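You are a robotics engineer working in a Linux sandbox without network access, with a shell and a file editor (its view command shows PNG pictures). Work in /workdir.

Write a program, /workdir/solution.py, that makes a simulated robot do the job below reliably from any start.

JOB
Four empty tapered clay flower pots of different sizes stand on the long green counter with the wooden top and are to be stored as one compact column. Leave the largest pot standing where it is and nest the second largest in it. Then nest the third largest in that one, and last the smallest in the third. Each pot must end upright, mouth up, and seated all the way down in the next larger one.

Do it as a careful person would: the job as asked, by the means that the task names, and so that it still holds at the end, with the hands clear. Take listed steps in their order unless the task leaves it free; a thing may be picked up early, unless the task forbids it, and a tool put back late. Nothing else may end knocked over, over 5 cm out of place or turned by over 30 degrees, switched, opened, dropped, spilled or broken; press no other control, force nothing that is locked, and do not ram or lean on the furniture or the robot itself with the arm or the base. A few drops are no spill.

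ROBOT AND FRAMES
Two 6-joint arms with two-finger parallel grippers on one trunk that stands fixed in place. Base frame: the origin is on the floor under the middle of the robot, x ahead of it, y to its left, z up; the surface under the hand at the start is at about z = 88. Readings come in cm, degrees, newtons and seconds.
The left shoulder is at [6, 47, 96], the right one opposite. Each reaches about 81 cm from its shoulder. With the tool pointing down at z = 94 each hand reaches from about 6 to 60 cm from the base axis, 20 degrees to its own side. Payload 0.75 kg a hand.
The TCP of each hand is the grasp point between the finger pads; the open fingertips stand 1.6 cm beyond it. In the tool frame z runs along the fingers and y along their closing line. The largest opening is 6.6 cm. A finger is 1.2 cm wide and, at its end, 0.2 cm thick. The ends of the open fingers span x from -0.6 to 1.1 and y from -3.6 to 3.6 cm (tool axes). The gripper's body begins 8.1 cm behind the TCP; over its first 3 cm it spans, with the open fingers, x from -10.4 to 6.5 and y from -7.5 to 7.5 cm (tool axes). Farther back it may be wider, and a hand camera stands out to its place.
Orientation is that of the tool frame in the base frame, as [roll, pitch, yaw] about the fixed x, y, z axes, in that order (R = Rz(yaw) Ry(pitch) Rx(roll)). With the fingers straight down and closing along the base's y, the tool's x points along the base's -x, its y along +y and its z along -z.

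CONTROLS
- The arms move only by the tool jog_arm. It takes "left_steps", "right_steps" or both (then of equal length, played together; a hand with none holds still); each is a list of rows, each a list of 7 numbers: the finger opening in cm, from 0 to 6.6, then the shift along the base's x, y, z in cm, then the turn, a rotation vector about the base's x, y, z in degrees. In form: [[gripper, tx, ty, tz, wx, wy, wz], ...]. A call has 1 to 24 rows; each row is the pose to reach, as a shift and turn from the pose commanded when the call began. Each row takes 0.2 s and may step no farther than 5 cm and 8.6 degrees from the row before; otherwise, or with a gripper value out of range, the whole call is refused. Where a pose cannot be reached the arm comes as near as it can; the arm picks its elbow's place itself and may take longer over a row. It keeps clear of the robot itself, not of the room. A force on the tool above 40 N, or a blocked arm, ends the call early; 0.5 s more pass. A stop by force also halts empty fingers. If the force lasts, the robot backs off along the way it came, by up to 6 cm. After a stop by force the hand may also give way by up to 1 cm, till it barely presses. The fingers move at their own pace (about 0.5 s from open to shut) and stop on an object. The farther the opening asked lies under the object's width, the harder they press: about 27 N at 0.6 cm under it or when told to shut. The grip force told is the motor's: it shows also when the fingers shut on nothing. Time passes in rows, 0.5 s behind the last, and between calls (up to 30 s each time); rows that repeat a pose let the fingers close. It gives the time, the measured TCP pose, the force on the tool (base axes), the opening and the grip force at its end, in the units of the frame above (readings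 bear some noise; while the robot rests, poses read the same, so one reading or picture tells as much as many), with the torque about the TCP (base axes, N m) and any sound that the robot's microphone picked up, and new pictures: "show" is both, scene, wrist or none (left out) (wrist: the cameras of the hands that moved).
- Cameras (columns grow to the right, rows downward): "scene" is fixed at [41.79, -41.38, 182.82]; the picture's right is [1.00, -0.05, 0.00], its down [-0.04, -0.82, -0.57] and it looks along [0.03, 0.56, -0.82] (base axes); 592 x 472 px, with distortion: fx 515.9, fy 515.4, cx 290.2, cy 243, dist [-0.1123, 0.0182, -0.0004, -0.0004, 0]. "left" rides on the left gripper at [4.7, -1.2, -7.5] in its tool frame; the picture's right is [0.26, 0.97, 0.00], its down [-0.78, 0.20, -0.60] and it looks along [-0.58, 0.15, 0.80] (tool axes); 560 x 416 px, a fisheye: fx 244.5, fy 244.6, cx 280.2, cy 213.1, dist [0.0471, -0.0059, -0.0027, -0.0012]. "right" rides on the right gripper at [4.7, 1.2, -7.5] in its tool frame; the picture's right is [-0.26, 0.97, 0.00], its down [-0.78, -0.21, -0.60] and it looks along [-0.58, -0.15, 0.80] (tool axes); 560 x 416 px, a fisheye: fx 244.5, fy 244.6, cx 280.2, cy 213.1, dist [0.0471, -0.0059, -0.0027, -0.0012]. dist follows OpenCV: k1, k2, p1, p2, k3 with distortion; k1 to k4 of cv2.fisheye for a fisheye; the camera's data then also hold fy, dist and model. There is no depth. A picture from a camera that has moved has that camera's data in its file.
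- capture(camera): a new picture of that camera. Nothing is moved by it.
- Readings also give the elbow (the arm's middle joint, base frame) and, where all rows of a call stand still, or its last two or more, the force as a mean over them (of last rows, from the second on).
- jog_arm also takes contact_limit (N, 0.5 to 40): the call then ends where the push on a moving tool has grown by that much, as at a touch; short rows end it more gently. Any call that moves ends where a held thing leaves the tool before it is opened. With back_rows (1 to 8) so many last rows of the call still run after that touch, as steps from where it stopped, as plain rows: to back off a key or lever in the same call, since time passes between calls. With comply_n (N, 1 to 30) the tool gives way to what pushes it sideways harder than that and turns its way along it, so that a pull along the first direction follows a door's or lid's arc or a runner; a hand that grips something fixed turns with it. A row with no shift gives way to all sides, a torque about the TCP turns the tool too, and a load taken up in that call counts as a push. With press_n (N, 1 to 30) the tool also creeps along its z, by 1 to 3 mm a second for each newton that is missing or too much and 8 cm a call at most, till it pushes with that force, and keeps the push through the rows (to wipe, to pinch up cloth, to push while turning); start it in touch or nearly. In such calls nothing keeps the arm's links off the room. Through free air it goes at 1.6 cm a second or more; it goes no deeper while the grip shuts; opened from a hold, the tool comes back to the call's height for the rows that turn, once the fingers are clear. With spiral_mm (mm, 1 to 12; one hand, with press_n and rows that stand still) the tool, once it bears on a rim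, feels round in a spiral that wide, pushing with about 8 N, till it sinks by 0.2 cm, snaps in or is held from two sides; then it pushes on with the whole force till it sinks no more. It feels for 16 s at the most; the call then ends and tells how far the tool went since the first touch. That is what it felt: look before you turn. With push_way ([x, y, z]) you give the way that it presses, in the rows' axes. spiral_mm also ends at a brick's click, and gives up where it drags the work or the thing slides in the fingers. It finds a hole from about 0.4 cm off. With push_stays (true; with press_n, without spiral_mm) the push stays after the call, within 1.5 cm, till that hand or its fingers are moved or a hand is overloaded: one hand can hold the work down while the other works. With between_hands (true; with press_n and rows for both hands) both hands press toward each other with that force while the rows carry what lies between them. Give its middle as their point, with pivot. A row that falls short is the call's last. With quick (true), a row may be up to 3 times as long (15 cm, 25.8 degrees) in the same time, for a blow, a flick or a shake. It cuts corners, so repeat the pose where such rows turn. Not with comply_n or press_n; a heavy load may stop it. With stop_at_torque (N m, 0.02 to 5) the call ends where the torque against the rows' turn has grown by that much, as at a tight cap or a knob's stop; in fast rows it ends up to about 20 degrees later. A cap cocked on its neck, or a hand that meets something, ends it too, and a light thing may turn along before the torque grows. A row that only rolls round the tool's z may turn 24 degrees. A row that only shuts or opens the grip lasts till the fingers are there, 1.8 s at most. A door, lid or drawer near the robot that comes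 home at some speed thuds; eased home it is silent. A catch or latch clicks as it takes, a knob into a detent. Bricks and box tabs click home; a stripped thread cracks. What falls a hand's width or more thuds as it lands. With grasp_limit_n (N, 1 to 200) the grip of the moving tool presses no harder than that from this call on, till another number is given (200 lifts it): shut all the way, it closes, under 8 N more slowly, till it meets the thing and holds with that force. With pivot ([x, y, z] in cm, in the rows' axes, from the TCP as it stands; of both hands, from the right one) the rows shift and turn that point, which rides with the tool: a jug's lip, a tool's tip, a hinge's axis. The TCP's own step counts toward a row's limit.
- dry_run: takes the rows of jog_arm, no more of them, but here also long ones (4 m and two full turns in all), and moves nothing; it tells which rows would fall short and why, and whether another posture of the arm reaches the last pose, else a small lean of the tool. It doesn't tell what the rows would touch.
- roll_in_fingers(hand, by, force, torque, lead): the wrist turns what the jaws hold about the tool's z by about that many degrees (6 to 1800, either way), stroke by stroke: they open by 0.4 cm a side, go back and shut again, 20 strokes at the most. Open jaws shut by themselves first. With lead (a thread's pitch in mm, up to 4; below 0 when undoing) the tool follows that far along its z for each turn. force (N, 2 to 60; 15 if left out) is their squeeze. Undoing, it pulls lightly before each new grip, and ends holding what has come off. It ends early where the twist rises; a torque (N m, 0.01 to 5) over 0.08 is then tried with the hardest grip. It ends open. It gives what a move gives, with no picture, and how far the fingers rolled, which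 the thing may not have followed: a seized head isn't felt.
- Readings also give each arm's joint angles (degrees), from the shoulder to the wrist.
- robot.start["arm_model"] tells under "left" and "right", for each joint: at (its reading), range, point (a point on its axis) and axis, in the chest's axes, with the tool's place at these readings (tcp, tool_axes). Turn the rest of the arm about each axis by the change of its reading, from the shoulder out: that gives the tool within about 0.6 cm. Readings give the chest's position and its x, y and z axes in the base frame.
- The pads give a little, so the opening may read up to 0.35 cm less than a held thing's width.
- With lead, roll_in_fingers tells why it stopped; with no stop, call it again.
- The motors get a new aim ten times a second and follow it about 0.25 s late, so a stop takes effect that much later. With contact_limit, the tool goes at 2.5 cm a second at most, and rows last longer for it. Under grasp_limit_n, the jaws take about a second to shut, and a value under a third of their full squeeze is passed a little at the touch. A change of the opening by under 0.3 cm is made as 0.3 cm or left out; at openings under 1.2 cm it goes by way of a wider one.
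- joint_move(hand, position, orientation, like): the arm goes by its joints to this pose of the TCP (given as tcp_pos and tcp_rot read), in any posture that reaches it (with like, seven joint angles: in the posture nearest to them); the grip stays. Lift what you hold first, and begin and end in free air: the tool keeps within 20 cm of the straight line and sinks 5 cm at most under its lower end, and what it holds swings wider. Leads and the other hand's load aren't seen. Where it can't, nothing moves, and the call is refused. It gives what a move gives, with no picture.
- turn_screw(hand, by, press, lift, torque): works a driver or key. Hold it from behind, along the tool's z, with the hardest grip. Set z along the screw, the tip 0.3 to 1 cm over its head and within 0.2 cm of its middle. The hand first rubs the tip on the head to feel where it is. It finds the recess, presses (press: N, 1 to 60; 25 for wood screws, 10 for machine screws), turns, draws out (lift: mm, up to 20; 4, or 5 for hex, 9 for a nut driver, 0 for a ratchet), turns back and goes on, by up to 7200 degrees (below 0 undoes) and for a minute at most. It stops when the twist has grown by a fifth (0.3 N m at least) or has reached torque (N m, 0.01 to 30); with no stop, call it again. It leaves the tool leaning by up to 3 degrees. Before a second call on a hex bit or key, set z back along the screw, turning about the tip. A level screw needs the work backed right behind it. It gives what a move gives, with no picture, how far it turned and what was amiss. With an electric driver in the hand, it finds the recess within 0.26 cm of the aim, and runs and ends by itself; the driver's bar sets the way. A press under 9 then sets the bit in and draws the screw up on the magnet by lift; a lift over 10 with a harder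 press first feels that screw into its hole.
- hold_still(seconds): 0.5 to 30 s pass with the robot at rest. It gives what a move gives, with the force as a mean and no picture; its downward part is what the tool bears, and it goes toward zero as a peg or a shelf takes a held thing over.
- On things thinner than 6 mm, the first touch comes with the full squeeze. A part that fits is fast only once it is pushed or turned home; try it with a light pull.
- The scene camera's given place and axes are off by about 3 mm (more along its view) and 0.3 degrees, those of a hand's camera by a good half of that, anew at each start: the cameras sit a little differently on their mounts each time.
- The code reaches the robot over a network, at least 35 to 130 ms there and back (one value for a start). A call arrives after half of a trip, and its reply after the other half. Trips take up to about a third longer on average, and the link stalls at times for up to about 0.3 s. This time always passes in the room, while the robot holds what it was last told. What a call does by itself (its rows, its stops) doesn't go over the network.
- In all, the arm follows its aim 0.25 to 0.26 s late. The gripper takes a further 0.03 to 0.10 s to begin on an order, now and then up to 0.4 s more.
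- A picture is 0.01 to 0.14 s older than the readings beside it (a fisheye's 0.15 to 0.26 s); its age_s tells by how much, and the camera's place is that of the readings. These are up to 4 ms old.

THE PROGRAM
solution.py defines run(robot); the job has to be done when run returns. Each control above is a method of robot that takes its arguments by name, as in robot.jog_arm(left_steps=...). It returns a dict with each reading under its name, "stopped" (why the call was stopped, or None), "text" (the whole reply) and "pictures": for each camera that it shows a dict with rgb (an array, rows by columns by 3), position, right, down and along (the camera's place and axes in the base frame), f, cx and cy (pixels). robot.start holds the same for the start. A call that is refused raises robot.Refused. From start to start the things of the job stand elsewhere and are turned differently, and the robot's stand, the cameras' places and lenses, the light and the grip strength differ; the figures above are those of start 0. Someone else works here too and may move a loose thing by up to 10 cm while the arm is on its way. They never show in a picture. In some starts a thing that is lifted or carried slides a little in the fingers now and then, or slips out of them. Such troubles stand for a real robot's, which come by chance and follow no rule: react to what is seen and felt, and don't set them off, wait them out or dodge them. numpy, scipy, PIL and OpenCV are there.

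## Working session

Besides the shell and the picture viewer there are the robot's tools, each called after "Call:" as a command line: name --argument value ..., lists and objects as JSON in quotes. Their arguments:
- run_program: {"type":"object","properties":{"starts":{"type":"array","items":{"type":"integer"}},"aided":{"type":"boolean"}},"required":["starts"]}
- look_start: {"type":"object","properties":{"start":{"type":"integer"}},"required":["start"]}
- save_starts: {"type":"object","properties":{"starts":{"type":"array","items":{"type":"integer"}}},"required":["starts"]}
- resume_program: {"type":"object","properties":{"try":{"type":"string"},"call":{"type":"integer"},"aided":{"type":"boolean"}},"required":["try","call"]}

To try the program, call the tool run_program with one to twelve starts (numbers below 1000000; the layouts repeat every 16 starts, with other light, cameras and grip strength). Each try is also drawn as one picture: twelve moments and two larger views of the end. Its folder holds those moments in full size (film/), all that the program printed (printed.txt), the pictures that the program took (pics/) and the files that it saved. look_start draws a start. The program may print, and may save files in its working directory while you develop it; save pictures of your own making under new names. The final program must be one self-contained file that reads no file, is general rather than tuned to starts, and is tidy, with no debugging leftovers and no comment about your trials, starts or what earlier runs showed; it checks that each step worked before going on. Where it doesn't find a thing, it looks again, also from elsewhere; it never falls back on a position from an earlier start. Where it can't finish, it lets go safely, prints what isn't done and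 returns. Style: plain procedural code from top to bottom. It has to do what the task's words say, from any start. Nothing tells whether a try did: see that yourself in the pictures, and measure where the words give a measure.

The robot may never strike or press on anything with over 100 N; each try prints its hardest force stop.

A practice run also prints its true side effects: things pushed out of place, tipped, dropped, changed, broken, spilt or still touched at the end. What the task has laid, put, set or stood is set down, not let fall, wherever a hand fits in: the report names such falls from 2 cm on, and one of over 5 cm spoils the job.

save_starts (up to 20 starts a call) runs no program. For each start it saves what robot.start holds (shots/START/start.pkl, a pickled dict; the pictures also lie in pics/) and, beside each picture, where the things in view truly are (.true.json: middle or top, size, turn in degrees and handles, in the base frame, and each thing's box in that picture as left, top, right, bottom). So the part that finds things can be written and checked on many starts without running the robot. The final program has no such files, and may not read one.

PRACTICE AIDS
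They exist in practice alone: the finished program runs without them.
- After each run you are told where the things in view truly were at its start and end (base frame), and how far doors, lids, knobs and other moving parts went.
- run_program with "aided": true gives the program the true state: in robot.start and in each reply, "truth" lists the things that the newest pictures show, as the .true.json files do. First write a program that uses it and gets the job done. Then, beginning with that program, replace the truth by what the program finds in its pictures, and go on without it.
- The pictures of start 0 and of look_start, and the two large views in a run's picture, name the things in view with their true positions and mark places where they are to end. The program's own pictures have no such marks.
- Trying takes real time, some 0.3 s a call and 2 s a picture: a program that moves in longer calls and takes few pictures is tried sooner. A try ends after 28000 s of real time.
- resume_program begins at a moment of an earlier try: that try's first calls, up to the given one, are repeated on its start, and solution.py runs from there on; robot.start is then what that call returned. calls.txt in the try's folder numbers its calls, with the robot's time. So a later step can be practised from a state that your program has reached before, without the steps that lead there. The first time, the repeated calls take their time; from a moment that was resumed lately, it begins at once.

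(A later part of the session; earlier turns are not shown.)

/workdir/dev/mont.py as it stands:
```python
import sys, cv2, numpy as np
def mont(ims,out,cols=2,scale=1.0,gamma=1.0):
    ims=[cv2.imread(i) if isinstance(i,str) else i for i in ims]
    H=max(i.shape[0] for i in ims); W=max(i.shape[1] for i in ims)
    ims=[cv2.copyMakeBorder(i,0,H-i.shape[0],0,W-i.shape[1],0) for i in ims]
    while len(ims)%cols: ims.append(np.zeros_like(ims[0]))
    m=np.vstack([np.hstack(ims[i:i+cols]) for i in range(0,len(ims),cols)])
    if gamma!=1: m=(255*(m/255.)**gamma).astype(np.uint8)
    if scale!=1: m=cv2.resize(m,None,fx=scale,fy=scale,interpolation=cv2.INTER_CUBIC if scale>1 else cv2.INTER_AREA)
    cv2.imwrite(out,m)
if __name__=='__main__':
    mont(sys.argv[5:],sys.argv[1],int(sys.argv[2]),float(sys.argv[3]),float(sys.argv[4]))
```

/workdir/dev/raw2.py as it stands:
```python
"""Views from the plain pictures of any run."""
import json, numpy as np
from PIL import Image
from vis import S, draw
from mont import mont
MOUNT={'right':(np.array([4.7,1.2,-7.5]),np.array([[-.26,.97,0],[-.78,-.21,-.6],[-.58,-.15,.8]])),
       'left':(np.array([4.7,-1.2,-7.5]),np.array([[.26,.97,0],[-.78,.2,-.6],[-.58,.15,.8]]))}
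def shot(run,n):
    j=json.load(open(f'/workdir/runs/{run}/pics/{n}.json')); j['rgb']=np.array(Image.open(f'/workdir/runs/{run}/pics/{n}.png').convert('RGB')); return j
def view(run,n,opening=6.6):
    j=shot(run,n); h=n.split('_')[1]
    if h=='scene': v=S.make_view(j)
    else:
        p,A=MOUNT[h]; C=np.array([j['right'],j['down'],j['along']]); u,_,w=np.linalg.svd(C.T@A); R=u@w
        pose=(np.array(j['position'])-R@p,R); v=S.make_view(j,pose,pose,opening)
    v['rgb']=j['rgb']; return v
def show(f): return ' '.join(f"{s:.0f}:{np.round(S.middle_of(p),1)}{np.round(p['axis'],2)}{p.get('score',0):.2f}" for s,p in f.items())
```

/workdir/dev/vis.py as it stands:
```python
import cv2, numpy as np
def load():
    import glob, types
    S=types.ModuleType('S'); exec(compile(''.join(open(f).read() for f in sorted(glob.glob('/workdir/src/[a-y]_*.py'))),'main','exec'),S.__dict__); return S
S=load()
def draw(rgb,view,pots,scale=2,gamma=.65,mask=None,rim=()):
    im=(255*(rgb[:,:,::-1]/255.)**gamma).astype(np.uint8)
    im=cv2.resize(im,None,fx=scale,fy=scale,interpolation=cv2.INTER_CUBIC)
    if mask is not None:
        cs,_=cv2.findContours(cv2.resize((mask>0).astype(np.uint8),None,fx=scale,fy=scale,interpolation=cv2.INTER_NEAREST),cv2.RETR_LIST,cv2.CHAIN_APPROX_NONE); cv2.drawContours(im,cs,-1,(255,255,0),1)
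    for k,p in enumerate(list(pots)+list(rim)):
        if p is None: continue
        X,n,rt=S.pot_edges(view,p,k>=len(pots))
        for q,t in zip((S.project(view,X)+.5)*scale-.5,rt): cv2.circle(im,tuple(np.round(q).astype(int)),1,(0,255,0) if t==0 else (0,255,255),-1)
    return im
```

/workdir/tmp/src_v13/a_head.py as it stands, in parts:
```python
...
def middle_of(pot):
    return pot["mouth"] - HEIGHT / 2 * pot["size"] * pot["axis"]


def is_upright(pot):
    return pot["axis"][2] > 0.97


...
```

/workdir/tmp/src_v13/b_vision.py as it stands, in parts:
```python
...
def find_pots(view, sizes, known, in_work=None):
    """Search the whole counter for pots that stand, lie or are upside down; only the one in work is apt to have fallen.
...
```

Call:
run_program --starts '[132,133,134,135,136,137,138,139,140,141,142,143]'

```text
start 132: the program ran to its end; ended at 232 s after 143 calls; force stops 0; side effects: none; picture: runs/052_start132/film.png
truly, at the start (base frame, cm): clay pot middle [33.7, 1.9, 92.0], turned -3.0 degrees; clay pot middle [66.2, -16.6, 91.1], turned -90.0 degrees; clay pot top [33.7, 1.9, 88.5], turned -3.0 degrees; clay pot middle [40.4, -10.9, 90.7], turned 79.0 degrees; clay pot top [66.2, -16.6, 88.5], turned -90.0 degrees; clay pot middle [52.5, 0.2, 92.9], turned 113.0 degrees; coffee mill crank middle [70.5, -28.8, 109.5], turned to 0.0 degrees (shut 0.0, open 360.0)
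truly, at the end (base frame, cm): clay pot middle [52.7, 0.8, 92.9], turned 24.0 degrees; clay pot top [52.7, 0.8, 88.5], turned 114.0 degrees; clay pot middle [52.7, 0.8, 92.6], turned -66.0 degrees; clay pot top [52.7, 0.8, 89.4], turned 24.0 degrees; clay pot middle [52.7, 0.8, 94.0], turned 69.0 degrees; clay pot top [52.7, 0.8, 89.9], turned -66.0 degrees; kettle lid middle [60.1, -63.5, 109.5], turned to -0.0 degrees (shut 0.0, open 82.0); slice of bread middle [37.4, -73.0, 88.7]; kettle switch middle [50.3, -68.7, 91.8], turned to 0.0 degrees (shut 0.0, open 14.0); kettle middle [60.0, -66.3, 99.4], turned -90.0 degrees; kettle base middle [60.0, -63.2, 89.1], turned -90.0 degrees
truly, parts that move: coffee mill crank turns from 0 (shut) to 360 (open) degrees: 0 at the start, 0 to 0 on the way, 0 at the end; waffle iron lid turns from 0 (shut) to 105 (open) degrees: -0 at the start, -0 to -0 on the way, -0 at the end; waffle iron switch turns from 0 (shut) to 48 (open) degrees: 0 at the start, 0 to 0 on the way, 0 at the end; kettle lid turns from 0 (shut) to 82 (open) degrees: -0 at the start, -0 to -0 on the way, -0 at the end; Bougies drawer slides from 0 (shut) to 409 (open) mm: 0 at the start, 0 to 0 on the way, 0 at the end; kettle switch turns from 0 (shut) to 14 (open) degrees: 0 at the start, 0 to 0 on the way, 0 at the end; Bouchons drawer slides from 0 (shut) to 409 (open) mm: 0 at the start, 0 to 0 on the way, 0 at the end; Serviettes drawer slides from 0 (shut) to 409 (open) mm: 0 at the start, 0 to 0 on the way, 0 at the end

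start 133: the program ran to its end; ended at 279 s after 170 calls; force stops 0; side effects: none; picture: runs/052_start133/film.png
truly, at the start (base frame, cm): clay pot middle [36.6, 15.0, 92.0], turned 40.0 degrees; clay pot middle [57.0, -12.5, 91.1], turned 159.0 degrees; clay pot top [36.6, 15.0, 88.5], turned 40.0 degrees; clay pot middle [38.8, -5.9, 90.7], turned 25.0 degrees; clay pot top [57.0, -12.5, 88.5], turned 159.0 degrees; clay pot middle [54.9, 0.4, 92.9], turned -89.0 degrees
truly, at the end (base frame, cm): clay pot middle [57.1, 0.7, 92.9], turned 34.0 degrees; clay pot top [57.1, 0.7, 88.5], turned -101.0 degrees; clay pot middle [57.1, 0.7, 92.6], turned 124.0 degrees; clay pot top [57.1, 0.7, 89.4], turned 34.0 degrees; clay pot middle [57.1, 0.7, 94.0], turned 34.0 degrees; clay pot top [57.1, 0.7, 89.9], turned 124.0 degrees; batter jug middle [41.9, 54.8, 93.0], turned 30.0 degrees; slice of bread middle [37.4, -63.0, 88.7]; kettle lid middle [60.1, -53.5, 109.5], turned to -0.0 degrees (shut 0.0, open 82.0); kettle switch middle [50.3, -58.7, 91.8], turned to 0.0 degrees (shut 0.0, open 14.0); kettle middle [60.0, -56.3, 99.4], turned -90.0 degrees; slice of bread middle [37.4, -78.0, 88.7]; kettle base middle [60.0, -53.2, 89.1], turned -90.0 degrees
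truly, parts that move: coffee mill crank turns from 0 (shut) to 360 (open) degrees: 0 at the start, 0 to 0 on the way, 0 at the end; kettle lid turns from 0 (shut) to 82 (open) degrees: -0 at the start, -0 to -0 on the way, -0 at the end; Bougies drawer slides from 0 (shut) to 409 (open) mm: 0 at the start, 0 to 0 on the way, 0 at the end; Bouchons drawer slides from 0 (shut) to 409 (open) mm: 0 at the start, 0 to 0 on the way, 0 at the end; kettle switch turns from 0 (shut) to 14 (open) degrees: 0 at the start, 0 to 0 on the way, 0 at the end; Serviettes drawer slides from 0 (shut) to 409 (open) mm: 0 at the start, 0 to 0 on the way, 0 at the end; Moules drawer slides from 0 (shut) to 409 (open) mm: 0 at the start, 0 to 0 on the way, 0 at the end

start 134: the program ran to its end; ended at 270 s after 182 calls; force stops 0; side effects: none; picture: runs/052_start134/film.png
truly, at the start (base frame, cm): clay pot middle [33.6, 0.7, 92.0], turned 96.0 degrees; clay pot top [59.2, -5.1, 88.5], turned 173.0 degrees; clay pot middle [64.3, -35.3, 91.1], turned -152.0 degrees; clay pot top [33.6, 0.7, 88.5], turned 96.0 degrees; clay pot middle [49.3, -19.8, 90.7], turned 27.0 degrees; clay pot top [64.3, -35.3, 88.5], turned -152.0 degrees; batter jug middle [41.9, 44.8, 93.0], turned 30.0 degrees; waffle iron lid middle [52.8, 72.0, 98.0], turned to -0.0 degrees (shut 0.0, open 105.0); waffle iron middle [54.5, 72.0, 92.7], turned -90.0 degrees; clay pot middle [59.2, -5.1, 92.9], turned 173.0 degrees; coffee mill crank middle [70.5, -28.8, 109.5], turned to 0.0 degrees (shut 0.0, open 360.0)
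truly, at the end (base frame, cm): clay pot middle [59.1, -4.9, 92.9], turned 75.0 degrees; clay pot top [59.1, -4.9, 88.5], turned 165.0 degrees; clay pot middle [59.1, -4.9, 92.6], turned -150.0 degrees; clay pot top [59.1, -5.0, 89.4], turned 75.0 degrees; clay pot middle [59.1, -4.9, 94.0], turned 75.0 degrees; clay pot top [59.1, -4.9, 89.9], turned -150.0 degrees; batter jug middle [41.9, 44.8, 93.0], turned 30.0 degrees; kettle lid middle [60.1, -63.5, 109.5], turned to -0.0 degrees (shut 0.0, open 82.0); slice of bread middle [37.4, -73.0, 88.7]; waffle iron lid middle [52.8, 72.0, 98.0], turned to -0.0 degrees (shut 0.0, open 105.0); kettle middle [60.0, -66.3, 99.4], turned -90.0 degrees; waffle iron middle [54.5, 72.0, 92.7], turned -90.0 degrees; kettle base middle [60.0, -63.2, 89.1], turned -90.0 degrees
truly, parts that move: waffle iron lid turns from 0 (shut) to 105 (open) degrees: -0 at the start, -0 to -0 on the way, -0 at the end; coffee mill crank turns from 0 (shut) to 360 (open) degrees: 0 at the start, 0 to 0 on the way, 0 at the end; Bougies drawer slides from 0 (shut) to 409 (open) mm: 0 at the start, 0 to 0 on the way, 0 at the end; kettle lid turns from 0 (shut) to 82 (open) degrees: -0 at the start, -0 to -0 on the way, -0 at the end; Bouchons drawer slides from 0 (shut) to 409 (open) mm: 0 at the start, 0 to 0 on the way, 0 at the end; Moules drawer slides from 0 (shut) to 409 (open) mm: 0 at the start, 0 to 0 on the way, 0 at the end; waffle iron switch turns from 0 (shut) to 48 (open) degrees: 0 at the start, 0 to 0 on the way, 0 at the end

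start 135: the program ran to its end; ended at 218 s after 143 calls; force stops 0; side effects: none; picture: runs/052_start135/film.png
truly, at the start (base frame, cm): clay pot middle [37.6, -3.9, 92.0], turned -115.0 degrees; clay pot middle [63.9, -33.9, 91.1], turned -96.0 degrees; clay pot top [37.6, -3.9, 88.5], turned -115.0 degrees; clay pot middle [36.1, -21.4, 90.7], turned -45.0 degrees; clay pot top [63.9, -33.9, 88.5], turned -96.0 degrees; batter jug middle [41.9, 39.8, 93.0], turned 30.0 degrees; waffle iron lid middle [52.8, 67.0, 98.0], turned to -0.0 degrees (shut 0.0, open 105.0); clay pot middle [50.7, -10.3, 92.9], turned 92.0 degrees; coffee mill crank middle [70.5, -33.8, 109.5], turned to 0.0 degrees (shut 0.0, open 360.0); waffle iron middle [54.5, 67.0, 92.7], turned -90.0 degrees
truly, at the end (base frame, cm): clay pot middle [50.7, -10.8, 92.9], turned -86.0 degrees; clay pot top [50.7, -10.8, 88.5], turned 94.0 degrees; clay pot middle [50.7, -10.8, 92.6], turned -41.0 degrees; clay pot top [50.7, -10.8, 89.4], turned -86.0 degrees; clay pot middle [50.7, -10.8, 94.0], turned -86.0 degrees; clay pot top [50.8, -10.8, 89.9], turned -41.0 degrees; batter jug middle [41.9, 39.8, 93.0], turned 30.0 degrees; waffle iron lid middle [52.8, 67.0, 98.0], turned to -0.0 degrees (shut 0.0, open 105.0); kettle lid middle [60.1, -68.5, 109.5], turned to -0.0 degrees (shut 0.0, open 82.0); slice of bread middle [37.4, -78.0, 88.7]; kettle switch middle [50.3, -73.7, 91.8], turned to 0.0 degrees (shut 0.0, open 14.0); waffle iron middle [54.5, 67.0, 92.7], turned -90.0 degrees; kettle middle [60.0, -71.3, 99.4], turned -90.0 degrees; coffee mill crank middle [70.5, -33.8, 109.5], turned to 0.0 degrees (shut 0.0, open 360.0)
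truly, parts that move: waffle iron lid turns from 0 (shut) to 105 (open) degrees: -0 at the start, -0 to -0 on the way, -0 at the end; coffee mill crank turns from 0 (shut) to 360 (open) degrees: 0 at the start, 0 to 0 on the way, 0 at the end; Bougies drawer slides from 0 (shut) to 409 (open) mm: 0 at the start, 0 to 0 on the way, 0 at the end; Moules drawer slides from 0 (shut) to 409 (open) mm: 0 at the start, 0 to 0 on the way, 0 at the end; Bouchons drawer slides from 0 (shut) to 409 (open) mm: 0 at the start, 0 to 0 on the way, 0 at the end; kettle lid turns from 0 (shut) to 82 (open) degrees: -0 at the start, -0 to -0 on the way, -0 at the end; kettle switch turns from 0 (shut) to 14 (open) degrees: 0 at the start, 0 to 0 on the way, 0 at the end; waffle iron switch turns from 0 (shut) to 48 (open) degrees: 0 at the start, 0 to 0 on the way, 0 at the end

start 136: the program ran to its end; ended at 190 s after 119 calls; force stops 0; side effects: none; picture: runs/052_start136/film.png
truly, at the start (base frame, cm): clay pot middle [32.8, 4.8, 92.0], turned -7.0 degrees; clay pot top [46.6, -5.0, 88.5], turned 82.0 degrees; clay pot middle [50.2, -28.8, 91.1], turned 179.0 degrees; clay pot top [32.8, 4.8, 88.5], turned -7.0 degrees; clay pot middle [36.1, -31.2, 90.7], turned -96.0 degrees; clay pot top [50.2, -28.8, 88.5], turned 179.0 degrees; batter jug middle [36.9, 39.8, 93.0], turned 30.0 degrees; waffle iron lid middle [47.8, 67.0, 98.0], turned to -0.0 degrees (shut 0.0, open 105.0); waffle iron switch middle [38.3, 73.0, 91.2], turned to 0.0 degrees (shut 0.0, open 48.0); coffee mill crank middle [65.5, -33.8, 109.5], turned to 0.0 degrees (shut 0.0, open 360.0); waffle iron middle [49.5, 67.0, 92.7], turned -90.0 degrees; clay pot middle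 [46.6, -5.0, 92.9], turned 82.0 degrees; cream jug middle [62.6, 32.6, 94.0], turned 10.0 degrees
truly, at the end (base frame, cm): clay pot middle [46.0, -4.8, 92.9], turned -7.0 degrees; clay pot top [46.0, -4.8, 88.5], turned 83.0 degrees; clay pot top [46.0, -4.8, 89.4], turned -7.0 degrees; clay pot middle [46.0, -4.8, 93.9], turned -97.0 degrees; clay pot top [46.0, -4.8, 89.9], turned 173.0 degrees; batter jug middle [36.9, 39.8, 93.0], turned 30.0 degrees; waffle iron lid middle [47.8, 67.0, 98.0], turned to -0.0 degrees (shut 0.0, open 105.0); kettle lid middle [55.1, -68.5, 109.5], turned to -0.0 degrees (shut 0.0, open 82.0); waffle iron switch middle [38.3, 73.0, 91.2], turned to 0.0 degrees (shut 0.0, open 48.0); waffle iron middle [49.5, 67.0, 92.7], turned -90.0 degrees; kettle switch middle [45.3, -73.7, 91.8], turned to 0.0 degrees (shut 0.0, open 14.0); coffee mill crank middle [65.5, -33.8, 109.5], turned to 0.0 degrees (shut 0.0, open 360.0); kettle middle [55.0, -71.3, 99.4], turned -90.0 degrees; slice of bread middle [32.4, -78.0, 88.7]; kettle base middle [55.0, -68.2, 89.1], turned -90.0 degrees; cream jug middle [62.6, 32.6, 94.0], turned 10.0 degrees
truly, parts that move: waffle iron lid turns from 0 (shut) to 105 (open) degrees: -0 at the start, -0 to -0 on the way, -0 at the end; waffle iron switch turns from 0 (shut) to 48 (open) degrees: 0 at the start, 0 to 0 on the way, 0 at the end; coffee mill crank turns from 0 (shut) to 360 (open) degrees: 0 at the start, 0 to 0 on the way, 0 at the end; Bougies drawer slides from 0 (shut) to 409 (open) mm: 0 at the start, 0 to 0 on the way, 0 at the end; kettle lid turns from 0 (shut) to 82 (open) degrees: -0 at the start, -0 to -0 on the way, -0 at the end; Bouchons drawer slides from 0 (shut)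 to 409 (open) mm: 0 at the start, 0 to 0 on the way, 0 at the end; Moules drawer slides from 0 (shut) to 409 (open) mm: 0 at the start, 0 to 0 on the way, 0 at the end; kettle switch turns from 0 (shut) to 14 (open) degrees: 0 at the start, 0 to 0 on the way, 0 at the end

start 137: the program ran to its end; ended at 319 s after 204 calls; force stops 0; side effects: none; picture: runs/052_start137/film.png
truly, at the start (base frame, cm): clay pot middle [28.4, 22.9, 92.0], turned -5.0 degrees; clay pot top [54.0, 6.4, 88.5], turned -35.0 degrees; clay pot middle [59.9, -18.3, 91.1], turned 87.0 degrees; clay pot top [28.4, 22.9, 88.5], turned -5.0 degrees; clay pot middle [36.5, -1.6, 90.7], turned 126.0 degrees; clay pot top [59.9, -18.3, 88.5], turned 87.0 degrees; clay pot middle [54.0, 6.4, 92.9], turned -35.0 degrees; coffee mill crank middle [65.5, -13.8, 109.5], turned to 0.0 degrees (shut 0.0, open 360.0)
truly, at the end (base frame, cm): clay pot middle [53.7, 7.0, 92.9], turned -40.0 degrees; clay pot top [53.7, 7.0, 88.5], turned -40.0 degrees; clay pot middle [53.7, 7.0, 92.6], turned 95.0 degrees; clay pot top [53.7, 7.0, 89.4], turned -40.0 degrees; clay pot middle [53.8, 7.0, 93.9], turned -175.0 degrees; clay pot top [53.7, 6.9, 89.9], turned 95.0 degrees; kettle lid middle [55.1, -48.5, 109.5], turned to -0.0 degrees (shut 0.0, open 82.0); slice of bread middle [32.4, -58.0, 88.7]; batter jug middle [36.9, 59.8, 93.0], turned 30.0 degrees; kettle switch middle [45.4, -53.7, 91.8], turned to 0.0 degrees (shut 0.0, open 14.0); kettle middle [55.0, -51.3, 99.4], turned -90.0 degrees; slice of bread middle [32.4, -73.0, 88.7]; kettle base middle [55.0, -48.2, 89.1], turned -90.0 degrees
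truly, parts that move: coffee mill crank turns from 0 (shut) to 360 (open) degrees: 0 at the start, 0 to 0 on the way, 0 at the end; Bouchons drawer slides from 0 (shut) to 409 (open) mm: 0 at the start, 0 to 0 on the way, 0 at the end; kettle lid turns from 0 (shut) to 82 (open) degrees: -0 at the start, -0 to -0 on the way, -0 at the end; kettle switch turns from 0 (shut) to 14 (open) degrees: 0 at the start, 0 to 0 on the way, 0 at the end; Bougies drawer slides from 0 (shut) to 409 (open) mm: 0 at the start, 0 to 0 on the way, 0 at the end; Moules drawer slides from 0 (shut) to 409 (open) mm: 0 at the start, 0 to 0 on the way, 0 at the end

start 138: the program ran to its end; ended at 440 s after 261 calls; force stops 0; side effects: none; picture: runs/052_start138/film.png
truly, at the start (base frame, cm): clay pot middle [42.0, 9.2, 92.0], turned -125.0 degrees; clay pot middle [72.7, -15.3, 91.1], turned 154.0 degrees; clay pot top [42.0, 9.2, 88.5], turned -125.0 degrees; clay pot middle [55.8, -15.9, 90.7], turned 131.0 degrees; clay pot top [72.7, -15.3, 88.5], turned 154.0 degrees; clay pot middle [60.0, 5.7, 92.9], turned -175.0 degrees
truly, at the end (base frame, cm): clay pot middle [59.8, 5.8, 92.9], turned -119.0 degrees; clay pot top [59.8, 5.8, 88.5], turned -164.0 degrees; clay pot middle [59.8, 5.8, 92.6], turned -164.0 degrees; clay pot top [59.8, 5.8, 89.4], turned -119.0 degrees; clay pot middle [59.8, 5.8, 94.0], turned 151.0 degrees; clay pot top [59.8, 5.8, 89.9], turned -164.0 degrees; slice of bread middle [42.4, -58.0, 88.7]; kettle switch middle [55.3, -53.7, 91.8], turned to 0.0 degrees (shut 0.0, open 14.0); kettle lid middle [65.1, -48.5, 109.5], turned to -0.0 degrees (shut 0.0, open 82.0); slice of bread middle [42.4, -73.0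, 88.7]; kettle middle [65.0, -51.3, 99.4], turned -90.0 degrees; kettle base middle [65.0, -48.2, 89.1], turned -90.0 degrees
truly, parts that move: kettle lid turns from 0 (shut) to 82 (open) degrees: -0 at the start, -0 to -0 on the way, -0 at the end; coffee mill crank turns from 0 (shut) to 360 (open) degrees: 0 at the start, 0 to 0 on the way, 0 at the end; kettle switch turns from 0 (shut) to 14 (open) degrees: 0 at the start, 0 to 0 on the way, 0 at the end; Bougies drawer slides from 0 (shut) to 409 (open) mm: 0 at the start, 0 to 0 on the way, 0 at the end; Moules drawer slides from 0 (shut) to 409 (open) mm: 0 at the start, 0 to 0 on the way, 0 at the end

start 139: the program ran to its end; ended at 236 s after 139 calls; force stops 0; side effects: none; picture: runs/052_start139/film.png
truly, at the start (base frame, cm): clay pot middle [34.3, 8.6, 92.0], turned 1.0 degrees; clay pot top [52.9, 2.9, 88.5], turned 11.0 degrees; clay pot middle [55.6, -20.2, 91.1], turned 134.0 degrees; clay pot top [34.3, 8.6, 88.5], turned 1.0 degrees; clay pot middle [35.7, -8.3, 90.7], turned 39.0 degrees; clay pot top [55.6, -20.2, 88.5], turned 134.0 degrees; clay pot middle [52.9, 2.9, 92.9], turned 11.0 degrees; coffee mill crank middle [70.5, -18.8, 109.5], turned to 0.0 degrees (shut 0.0, open 360.0)
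truly, at the end (base frame, cm): clay pot middle [52.6, 2.7, 92.9], turned -2.0 degrees; clay pot top [52.6, 2.7, 88.5], turned -2.0 degrees; clay pot middle [52.6, 2.7, 92.6], turned 133.0 degrees; clay pot top [52.6, 2.7, 89.4], turned -2.0 degrees; clay pot middle [52.6, 2.7, 94.0], turned 43.0 degrees; clay pot top [52.6, 2.7, 89.9], turned 133.0 degrees; batter jug middle [41.9, 54.8, 93.0], turned 30.0 degrees; slice of bread middle [37.4, -63.0, 88.7]; kettle lid middle [60.1, -53.5, 109.5], turned to -0.0 degrees (shut 0.0, open 82.0); kettle switch middle [50.3, -58.7, 91.8], turned to 0.0 degrees (shut 0.0, open 14.0); kettle middle [60.0, -56.3, 99.4], turned -90.0 degrees; kettle base middle [60.0, -53.2, 89.1], turned -90.0 degrees; slice of bread middle [37.4, -78.0, 88.7]
truly, parts that move: coffee mill crank turns from 0 (shut) to 360 (open) degrees: 0 at the start, 0 to 0 on the way, 0 at the end; kettle lid turns from 0 (shut) to 82 (open) degrees: -0 at the start, -0 to -0 on the way, -0 at the end; Bougies drawer slides from 0 (shut) to 409 (open) mm: 0 at the start, 0 to 0 on the way, 0 at the end; kettle switch turns from 0 (shut) to 14 (open) degrees: 0 at the start, 0 to 0 on the way, 0 at the end; Bouchons drawer slides from 0 (shut) to 409 (open) mm: 0 at the start, 0 to 0 on the way, 0 at the end; Moules drawer slides from 0 (shut) to 409 (open) mm: 0 at the start, 0 to 0 on the way, 0 at the end; Serviettes drawer slides from 0 (shut) to 409 (open) mm: 0 at the start, 0 to 0 on the way, 0 at the end

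start 140: the program ran to its end; ended at 331 s after 185 calls; force stops 0; side effects: none; picture: runs/052_start140/film.png
truly, at the start (base frame, cm): clay pot middle [29.8, 20.4, 92.0], turned 89.0 degrees; clay pot middle [49.5, -16.7, 91.1], turned -134.0 degrees; clay pot top [29.8, 20.4, 88.5], turned 89.0 degrees; clay pot middle [28.7, -6.3, 90.7], turned -138.0 degrees; clay pot top [49.5, -16.7, 88.5], turned -134.0 degrees; clay pot middle [45.0, 6.1, 92.9], turned 110.0 degrees; coffee mill crank middle [65.5, -23.8, 109.5], turned to 0.0 degrees (shut 0.0, open 360.0); batter jug middle [36.9, 49.8, 93.0], turned 30.0 degrees
truly, at the end (base frame, cm): clay pot middle [45.8, 6.1, 92.9], turned 83.0 degrees; clay pot top [45.8, 6.1, 88.5], turned 128.0 degrees; clay pot middle [45.8, 6.1, 92.6], turned -52.0 degrees; clay pot top [45.8, 6.1, 89.4], turned 83.0 degrees; clay pot middle [45.8, 6.1, 93.8], turned -97.0 degrees; clay pot top [45.8, 6.1, 89.9], turned -52.0 degrees; batter jug middle [36.9, 49.8, 93.0], turned 30.0 degrees; kettle lid middle [55.1, -58.5, 109.5], turned to -0.0 degrees (shut 0.0, open 82.0); kettle switch middle [45.3, -63.7, 91.8], turned to 0.0 degrees (shut 0.0, open 14.0); slice of bread middle [32.4, -68.0, 88.7]; kettle middle [55.0, -61.3, 99.4], turned -90.0 degrees; kettle base middle [55.0, -58.2, 89.1], turned -90.0 degrees; cream jug middle [62.6, 42.6, 94.0], turned 10.0 degrees; slice of bread middle [32.4, -83.0, 88.7]; coffee mill crank middle [65.5, -23.8, 109.5], turned to 0.0 degrees (shut 0.0, open 360.0); waffle iron middle [49.5, 77.0, 92.7], turned -90.0 degrees
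truly, parts that move: coffee mill crank turns from 0 (shut) to 360 (open) degrees: 0 at the start, 0 to 0 on the way, 0 at the end; waffle iron lid turns from 0 (shut) to 105 (open) degrees: -0 at the start, -0 to -0 on the way, -0 at the end; kettle lid turns from 0 (shut) to 82 (open) degrees: -0 at the start, -0 to -0 on the way, -0 at the end; Bougies drawer slides from 0 (shut) to 409 (open) mm: 0 at the start, 0 to 0 on the way, 0 at the end; kettle switch turns from 0 (shut) to 14 (open) degrees: 0 at the start, 0 to 0 on the way, 0 at the end; Bouchons drawer slides from 0 (shut) to 409 (open) mm: 0 at the start, 0 to 0 on the way, 0 at the end; Serviettes drawer slides from 0 (shut) to 409 (open) mm: 0 at the start, 0 to 0 on the way, 0 at the end; Moules drawer slides from 0 (shut) to 409 (open) mm: 0 at the start, 0 to 0 on the way, 0 at the end

start 141: the program ran to its end; ended at 198 s after 126 calls; force stops 0; side effects: none; picture: runs/052_start141/film.png
truly, at the start (base frame, cm): clay pot middle [29.4, 4.8, 92.0], turned 1.0 degrees; clay pot top [48.3, -14.5, 88.5], turned 15.0 degrees; clay pot middle [56.4, -30.0, 91.1], turned 97.0 degrees; clay pot top [29.4, 4.8, 88.5], turned 1.0 degrees; clay pot middle [39.9, -38.2, 90.7], turned -70.0 degrees; clay pot top [56.4, -30.0, 88.5], turned 97.0 degrees; waffle iron lid middle [47.8, 57.0, 98.0], turned to -0.0 degrees (shut 0.0, open 105.0); batter jug middle [36.9, 29.8, 93.0], turned 30.0 degrees; waffle iron middle [49.5, 57.0, 92.7], turned -90.0 degrees; clay pot middle [48.3, -14.5, 92.9], turned 15.0 degrees; coffee mill crank middle [65.6, -43.8, 109.5], turned to 0.0 degrees (shut 0.0, open 360.0)
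truly, at the end (base frame, cm): clay pot middle [48.4, -14.0, 92.9], turned -25.0 degrees; clay pot top [48.4, -14.0, 88.5], turned 20.0 degrees; clay pot top [48.4, -14.0, 89.4], turned -25.0 degrees; clay pot middle [48.4, -14.0, 94.0], turned -25.0 degrees; clay pot top [48.4, -14.0, 89.9], turned 110.0 degrees; waffle iron lid middle [47.8, 57.0, 98.0], turned to -0.0 degrees (shut 0.0, open 105.0); batter jug middle [36.9, 29.8, 93.0], turned 30.0 degrees; waffle iron middle [49.5, 57.0, 92.7], turned -90.0 degrees; coffee mill crank middle [65.6, -43.8, 109.5], turned to 0.0 degrees (shut 0.0, open 360.0); kettle lid middle [55.1, -78.5, 109.5], turned to -0.0 degrees (shut 0.0, open 82.0); Bougies drawer middle [49.3, -45.0, 75.6], slid to 0.0 (shut 0.0, open 40.9); clay pot middle [48.4, -14.0, 92.9], turned 20.0 degrees
truly, parts that move: waffle iron lid turns from 0 (shut) to 105 (open) degrees: -0 at the start, -0 to -0 on the way, -0 at the end; coffee mill crank turns from 0 (shut) to 360 (open) degrees: 0 at the start, 0 to 0 on the way, 0 at the end; Bougies drawer slides from 0 (shut) to 409 (open) mm: 0 at the start, 0 to 0 on the way, 0 at the end; Bouchons drawer slides from 0 (shut) to 409 (open) mm: 0 at the start, 0 to 0 on the way, 0 at the end; Serviettes drawer slides from 0 (shut) to 409 (open) mm: 0 at the start, 0 to 0 on the way, 0 at the end; waffle iron switch turns from 0 (shut) to 48 (open) degrees: 0 at the start, 0 to 0 on the way, 0 at the end; kettle lid turns from 0 (shut) to 82 (open) degrees: -0 at the start, -0 to -0 on the way, -0 at the end

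start 142: the program ran to its end; ended at 218 s after 134 calls; force stops 0; side effects: none; picture: runs/052_start142/film.png
truly, at the start (base frame, cm): clay pot middle [43.5, 9.3, 92.0], turned 173.0 degrees; clay pot middle [54.1, -21.8, 91.1], turned 129.0 degrees; clay pot top [43.5, 9.3, 88.5], turned 173.0 degrees; clay pot middle [29.8, -22.5, 90.7], turned 175.0 degrees; clay pot top [54.1, -21.8, 88.5], turned 129.0 degrees; batter jug middle [36.9, 49.8, 93.0], turned 30.0 degrees; clay pot middle [48.0, -4.6, 92.9], turned 90.0 degrees; coffee mill crank middle [65.5, -23.8, 109.5], turned to 0.0 degrees (shut 0.0, open 360.0); waffle iron lid middle [47.8, 77.0, 98.0], turned to -0.0 degrees (shut 0.0, open 105.0); cream jug middle [62.6, 42.6, 94.0], turned 10.0 degrees; waffle iron middle [49.5, 77.0, 92.7], turned -90.0 degrees
truly, at the end (base frame, cm): clay pot middle [48.2, -4.7, 92.9], turned 168.0 degrees; clay pot top [48.2, -4.7, 88.5], turned 78.0 degrees; clay pot middle [48.2, -4.7, 92.6], turned 168.0 degrees; clay pot top [48.2, -4.7, 89.4], turned 168.0 degrees; clay pot middle [48.2, -4.7, 94.0], turned 168.0 degrees; clay pot top [48.2, -4.7, 89.9], turned 168.0 degrees; batter jug middle [36.9, 49.8, 93.0], turned 30.0 degrees; kettle lid middle [55.1, -58.5, 109.5], turned to -0.0 degrees (shut 0.0, open 82.0); kettle switch middle [45.3, -63.7, 91.8], turned to 0.0 degrees (shut 0.0, open 14.0); slice of bread middle [32.4, -68.0, 88.7]; kettle middle [55.0, -61.3, 99.4], turned -90.0 degrees; kettle base middle [55.0, -58.2, 89.1], turned -90.0 degrees; cream jug middle [62.6, 42.6, 94.0], turned 10.0 degrees; slice of bread middle [32.4, -83.0, 88.7]; coffee mill crank middle [65.5, -23.8, 109.5], turned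 to 0.0 degrees (shut 0.0, open 360.0)
truly, parts that move: coffee mill crank turns from 0 (shut) to 360 (open) degrees: 0 at the start, 0 to 0 on the way, 0 at the end; waffle iron lid turns from 0 (shut) to 105 (open) degrees: -0 at the start, -0 to -0 on the way, -0 at the end; kettle lid turns from 0 (shut) to 82 (open) degrees: -0 at the start, -0 to -0 on the way, -0 at the end; Moules drawer slides from 0 (shut) to 409 (open) mm: 0 at the start, 0 to 0 on the way, 0 at the end; kettle switch turns from 0 (shut) to 14 (open) degrees: 0 at the start, 0 to 0 on the way, 0 at the end; Bouchons drawer slides from 0 (shut) to 409 (open) mm: 0 at the start, 0 to 0 on the way, 0 at the end; Bougies drawer slides from 0 (shut) to 409 (open) mm: 0 at the start, 0 to 0 on the way, 0 at the end

start 143: the program ran to its end; ended at 186 s after 121 calls; force stops 0; side effects: none; picture: runs/052_start143/film.png
truly, at the start (base frame, cm): clay pot middle [32.3, 6.8, 92.0], turned 70.0 degrees; clay pot top [45.5, -12.3, 88.5], turned -23.0 degrees; clay pot middle [68.2, -17.5, 91.1], turned -28.0 degrees; clay pot top [32.3, 6.8, 88.5], turned 70.0 degrees; clay pot middle [32.6, -18.0, 90.7], turned 6.0 degrees; clay pot top [68.2, -17.5, 88.5], turned -28.0 degrees; batter jug middle [36.9, 39.8, 93.0], turned 30.0 degrees; clay pot middle [45.5, -12.3, 92.9], turned -23.0 degrees; waffle iron lid middle [47.8, 67.0, 98.0], turned to -0.0 degrees (shut 0.0, open 105.0); waffle iron middle [49.5, 67.0, 92.7], turned -90.0 degrees; cream jug middle [62.6, 32.6, 94.0], turned 10.0 degrees
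truly, at the end (base frame, cm): clay pot middle [46.1, -12.5, 92.9], turned 57.0 degrees; clay pot top [46.1, -12.5, 88.5], turned -33.0 degrees; clay pot middle [46.1, -12.4, 92.6], turned -33.0 degrees; clay pot top [46.1, -12.5, 89.4], turned 57.0 degrees; clay pot middle [46.1, -12.5, 94.0], turned -33.0 degrees; clay pot top [46.1, -12.4, 89.9], turned -33.0 degrees; batter jug middle [36.9, 39.8, 93.0], turned 30.0 degrees; waffle iron lid middle [47.8, 67.0, 98.0], turned to -0.0 degrees (shut 0.0, open 105.0); kettle lid middle [55.1, -68.5, 109.5], turned to -0.0 degrees (shut 0.0, open 82.0); waffle iron middle [49.5, 67.0, 92.7], turned -90.0 degrees; kettle switch middle [45.3, -73.7, 91.8], turned to 0.0 degrees (shut 0.0, open 14.0); kettle middle [55.0, -71.3, 99.4], turned -90.0 degrees; slice of bread middle [32.4, -78.0, 88.7]; coffee mill crank middle [65.5, -33.8, 109.5], turned to 0.0 degrees (shut 0.0, open 360.0); kettle base middle [55.0, -68.2, 89.1], turned -90.0 degrees; cream jug middle [62.6, 32.6, 94.0], turned 10.0 degrees
truly, parts that move: waffle iron lid turns from 0 (shut) to 105 (open) degrees: -0 at the start, -0 to -0 on the way, -0 at the end; kettle switch turns from 0 (shut) to 14 (open) degrees: 0 at the start, 0 to 0 on the way, 0 at the end; coffee mill crank turns from 0 (shut) to 360 (open) degrees: 0 at the start, 0 to 0 on the way, 0 at the end; Bougies drawer slides from 0 (shut) to 409 (open) mm: 0 at the start, 0 to 0 on the way, 0 at the end; Moules drawer slides from 0 (shut) to 409 (open) mm: 0 at the start, 0 to 0 on the way, 0 at the end; Bouchons drawer slides from 0 (shut) to 409 (open) mm: 0 at the start, 0 to 0 on the way, 0 at the end; Serviettes drawer slides from 0 (shut) to 409 (open) mm: 0 at the start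, 0 to 0 on the way, 0 at the end; waffle iron switch turns from 0 (shut) to 48 (open) degrees: 0 at the start, 0 to 0 on the way, 0 at the end
```

```bash
cd /workdir/dev; cat > t_story.py <<'E'
import sys,glob,os
from raw2 import *
for r in sys.argv[1:]:
    print('==',r, open(f'/workdir/runs/{r}/printed.txt').read().strip() if os.path.exists(f'/workdir/runs/{r}/printed.txt') else '')
    for f in sorted(glob.glob(f'/workdir/runs/{r}/pics/*_scene.png'))[2:]:
        n=os.path.basename(f)[:-4]; v=view(r,n); o=[]
        P={}
        for D in (9.,7.,6.):
            Q=S.find_pots(v,S.SIZES,{},D)
            if D in Q: P[D]=Q[D]
        if 11. in Q: P[11.]=Q[11.]
        print(' ',n[:3],' '.join(f"{D:.0f}{'' if S.is_upright(p) else 'L'}:{S.middle_of(p)[:2].round(0)}" for D,p in sorted(P.items(),reverse=True)))
E
(OMP_NUM_THREADS=1 python t_story.py 052_start13{2,3,4,5,6,7} > ../tmp/s0.txt &) ; OMP_NUM_THREADS=1 python t_story.py 052_start13{8,9} 052_start14{0,1,2,3} > ../tmp/s1.txt; sleep 8; cat ../tmp/s0.txt ../tmp/s1.txt
```

```text
== 052_start132 
  002 11:[53.  1.] 9:[34.  2.] 7:[ 66. -16.] 6:[ 41. -10.]
  058 11:[53.  1.] 7:[ 66. -16.] 6L:[ 42. -12.]
  104 11:[53.  1.] 7:[ 66. -16.] 6:[ 41. -11.]
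  148 11:[53.  1.]
== 052_start133 
  002 11:[54.  1.] 9:[36. 16.] 7:[ 57. -12.] 6:[38. -5.]
  065 11:[54.  2.] 9:[36. 16.] 7:[ 57. -12.]
  120 
  180 11:[57.  2.]
== 052_start134 
  002 11:[59. -5.] 9:[33.  1.] 7:[ 64. -35.] 6:[ 49. -20.]
  064 11:[59. -5.] 7:[ 64. -35.] 6:[ 49. -20.]
  072 11:[59. -5.] 7:[ 64. -35.] 6:[ 49. -20.]
  075 11:[59. -5.] 9:[31. -1.] 7:[ 64. -35.] 6:[ 49. -20.]
  107 11:[59. -5.] 7:[ 64. -35.] 6:[ 49. -20.]
  149 11:[59. -5.] 6:[ 49. -20.]
  194 11:[59. -5.] 6:[ 49. -19.]
== 052_start135 
  002 11:[ 52. -11.] 9:[39. -4.] 7:[ 65. -34.] 6:[ 37. -21.]
  040 11:[ 52. -11.] 9:[39. -3.] 7:[ 65. -34.] 6:[ 37. -21.]
  086 11:[ 52. -11.] 7:[ 66. -33.] 6:[ 37. -21.]
  094 11:[ 52. -11.] 7:[ 60. -28.] 6:[ 37. -21.]
  104 11:[ 52. -11.] 7:[ 59. -28.] 6:[ 37. -21.]
  149 11:[ 52. -11.] 6:[ 38. -21.]
== 052_start136 
  002 11:[47. -4.] 9:[33.  6.] 7:[ 51. -28.] 6:[ 37. -31.]
  049 9:[33.  5.] 7:[46. -5.] 6:[ 37. -31.]
  082 11:[47. -4.] 7:[ 51. -28.] 6:[ 36. -31.]
  120 11:[47. -4.] 6:[ 37. -31.]
== 052_start137 
  002 11:[55.  6.] 9:[29. 22.] 7:[ 60. -19.] 6:[37. -2.]
  066 11:[54.  7.] 9:[29. 22.] 7:[ 60. -19.] 6:[37. -2.]
  108 11:[54.  7.] 7:[ 60. -19.] 6:[37. -2.]
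  144 11:[54.  7.] 7:[39. 11.] 6:[37. -2.]
  182 11:[54.  7.]
  189 11:[54.  7.]
  192 11:[54.  7.] 6:[50. 17.]
  212 11:[54.  7.]
== 052_start138 
  002 11:[60.  6.] 9:[42. 10.] 7:[ 73. -15.] 6:[ 56. -15.]
  052 11:[60.  6.] 9:[42. 10.] 7:[ 73. -15.] 6:[ 56. -15.]
  104 11:[60.  6.] 7L:[ 73. -15.] 6:[ 56. -15.]
  111 11:[60.  6.] 7:[ 73. -16.] 6:[ 56. -15.]
  148 11:[60.  6.] 7:[ 75. -16.] 6:[ 56. -15.]
  176 11:[60.  6.] 6:[ 56. -15.]
  210 11:[60.  6.]
  255 11:[60.  6.]
  262 11:[60.  6.]
  265 11:[60.  6.] 6:[44. -3.]
  276 11:[60.  6.]
== 052_start139 
  002 11:[53.  3.] 9:[35.  8.] 7:[ 56. -20.] 6:[36. -8.]
  052 11:[53.  3.] 7:[ 56. -20.]
  087 
  143 
== 052_start140 
  002 11:[45.  6.] 9:[30. 20.] 7:[ 49. -17.] 6:[29. -6.]
  055 11:[46.  6.] 7:[ 49. -17.] 6:[29. -6.]
  092 11:[46.  6.] 7:[ 50. -16.] 6:[29. -6.]
  133 11:[46.  6.] 6:[29. -6.]
== 052_start141 
  002 11:[ 49. -14.] 9:[30.  5.] 7:[ 57. -30.] 6:[ 41. -38.]
  050 11:[ 49. -14.] 9:[31.  5.]
  083 11:[ 49. -14.] 7:[ 57. -30.] 6:[ 41. -38.]
  132 11:[ 49. -13.] 6:[ 41. -37.]
== 052_start142 
  002 11:[49. -4.] 9:[44.  9.] 7:[ 55. -22.] 6:[ 30. -22.]
  056 11:[49. -5.] 7:[ 55. -22.] 6:[ 31. -22.]
  095 11:[49. -4.] 7:[ 55. -21.] 6:[ 30. -22.]
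  139 11:[49. -4.] 6:[ 30. -22.]
== 052_start143 
  003 11:[ 46. -11.] 9:[33.  8.] 7:[ 69. -16.] 6:[ 33. -17.]
  004 11:[ 46. -11.] 9:[33.  8.] 7:[ 69. -16.] 6:[ 33. -17.]
  037 11:[ 47. -11.] 7:[ 69. -16.] 6:[33. 10.]
  076 11:[ 47. -11.] 6:[ 33. -17.]
  125 6:[ 34. -16.]
```

```bash
cd /workdir; cat > dev/sheet.py <<'E'
import sys,glob,os
from PIL import Image, ImageDraw
r=sys.argv[1]; a,b=(int(x) for x in sys.argv[3:5]) if len(sys.argv)>3 else (0,999)
fs=[f for f in sorted(glob.glob(f'/workdir/runs/{r}/pics/*.png'))[5:] if a<=int(os.path.basename(f)[:3])<=b]
w,h=(186,138) if len(fs)>42 else (240,178); c=10 if len(fs)>42 else 7
W=Image.new('RGB',(w*c,h*((len(fs)+c-1)//c)))
for i,f in enumerate(fs):
    im=Image.open(f).convert('RGB').resize((w,h),Image.LANCZOS).point(lambda v:int(255*(v/255)**.75)); ImageDraw.Draw(im).text((2,2),os.path.basename(f)[:5],fill='yellow'); W.paste(im,((i%c)*w,(i//c)*h))
W.save(sys.argv[2])
E
python dev/sheet.py 052_start138 tmp/s138.png; python dev/sheet.py 052_start133 tmp/s133.png; python dev/sheet.py 052_start137 tmp/s137.png; python dev/sheet.py 052_start140 tmp/s140.png; python dev/sheet.py 052_start134 tmp/s134.png
```

```text
(no output)
```

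View /workdir/tmp/s138.png

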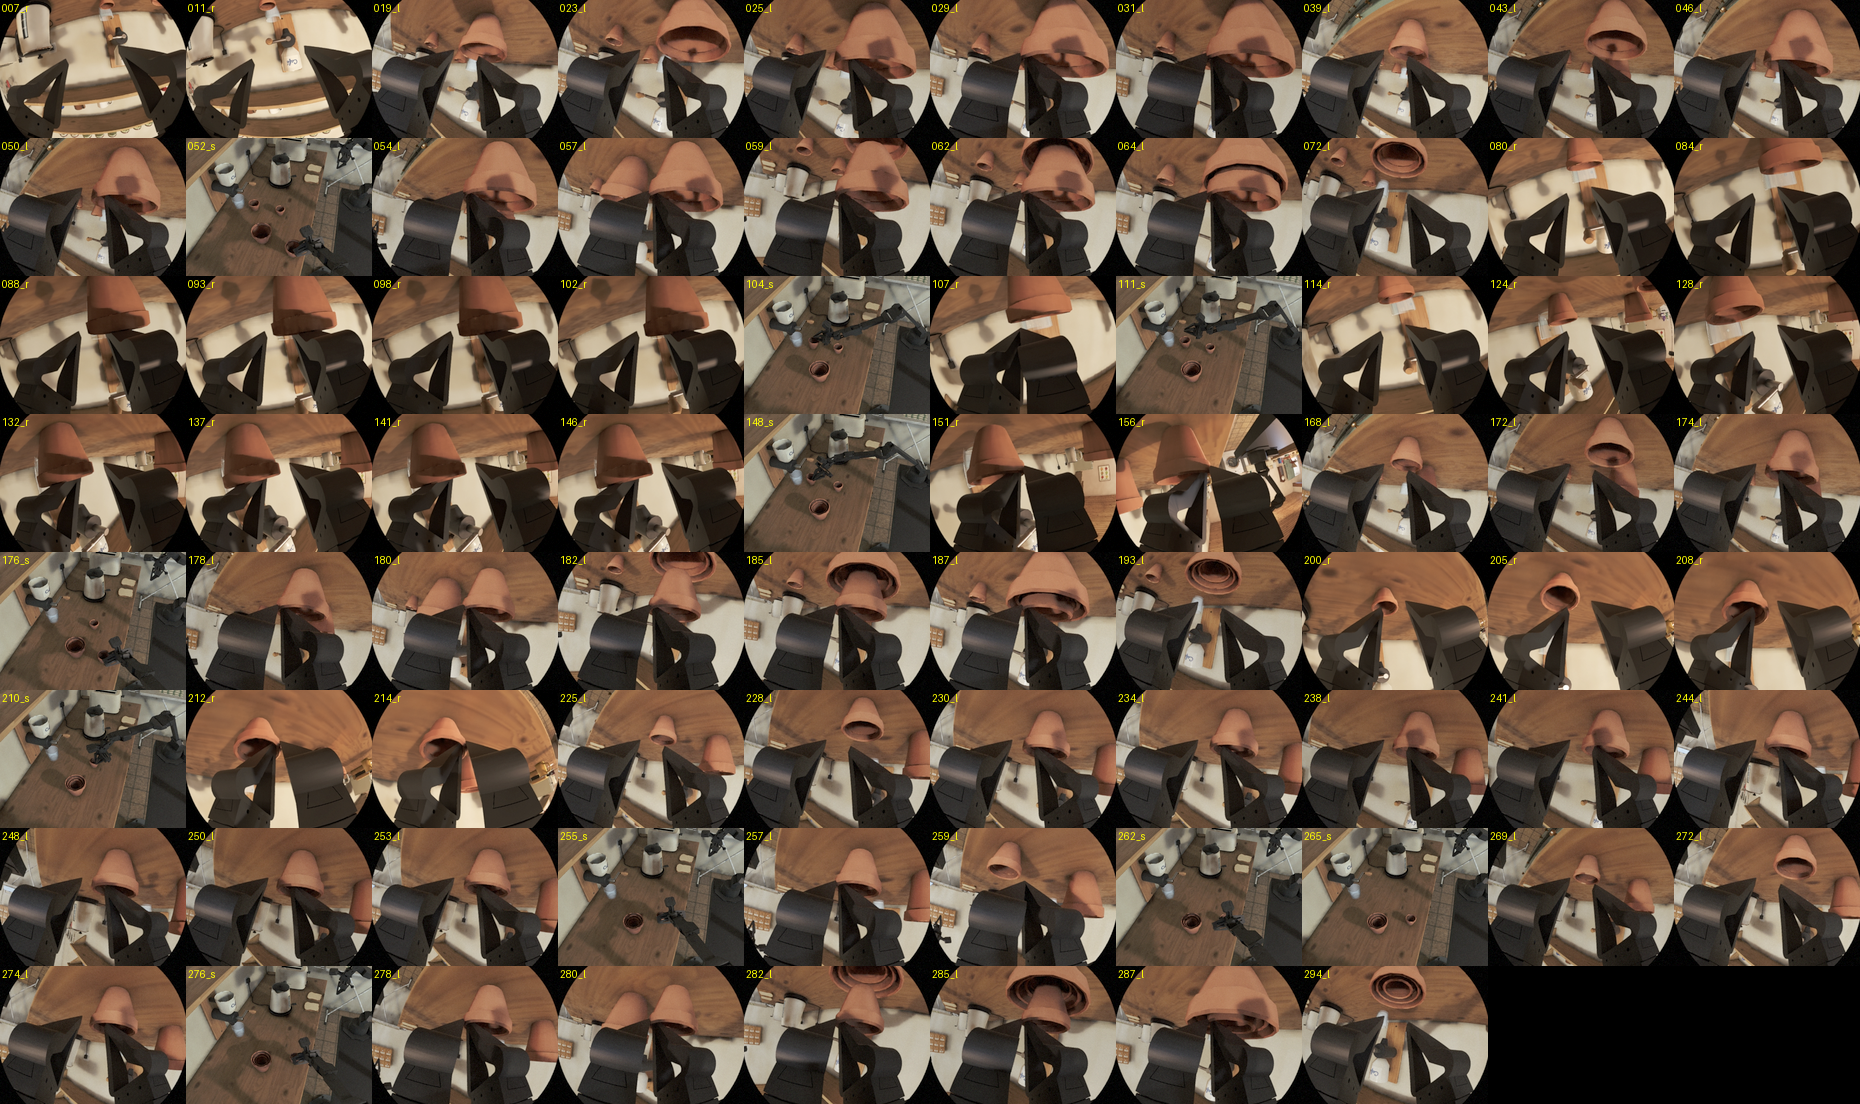

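```bash
cd /workdir; python dev/sheet.py 052_start135 tmp/s135.png; python - <<'E'
from PIL import Image
for o,ns in (('A',(133,134)),('B',(137,140,135))):
    ims=[Image.open(f'/workdir/tmp/s{n}.png') for n in ns]
    ims=[im.resize((1600,int(im.height*1600/im.width))) for im in ims]
    W=Image.new('RGB',(1600,sum(im.height+12 for im in ims)),'white'); y=0
    for im in ims: W.paste(im,(0,y)); y+=im.height+12
    W.save(f'/workdir/tmp/s{o}.png'); print(W.size)
E
```

```text
(1600, 1566)
(1600, 2290)
```

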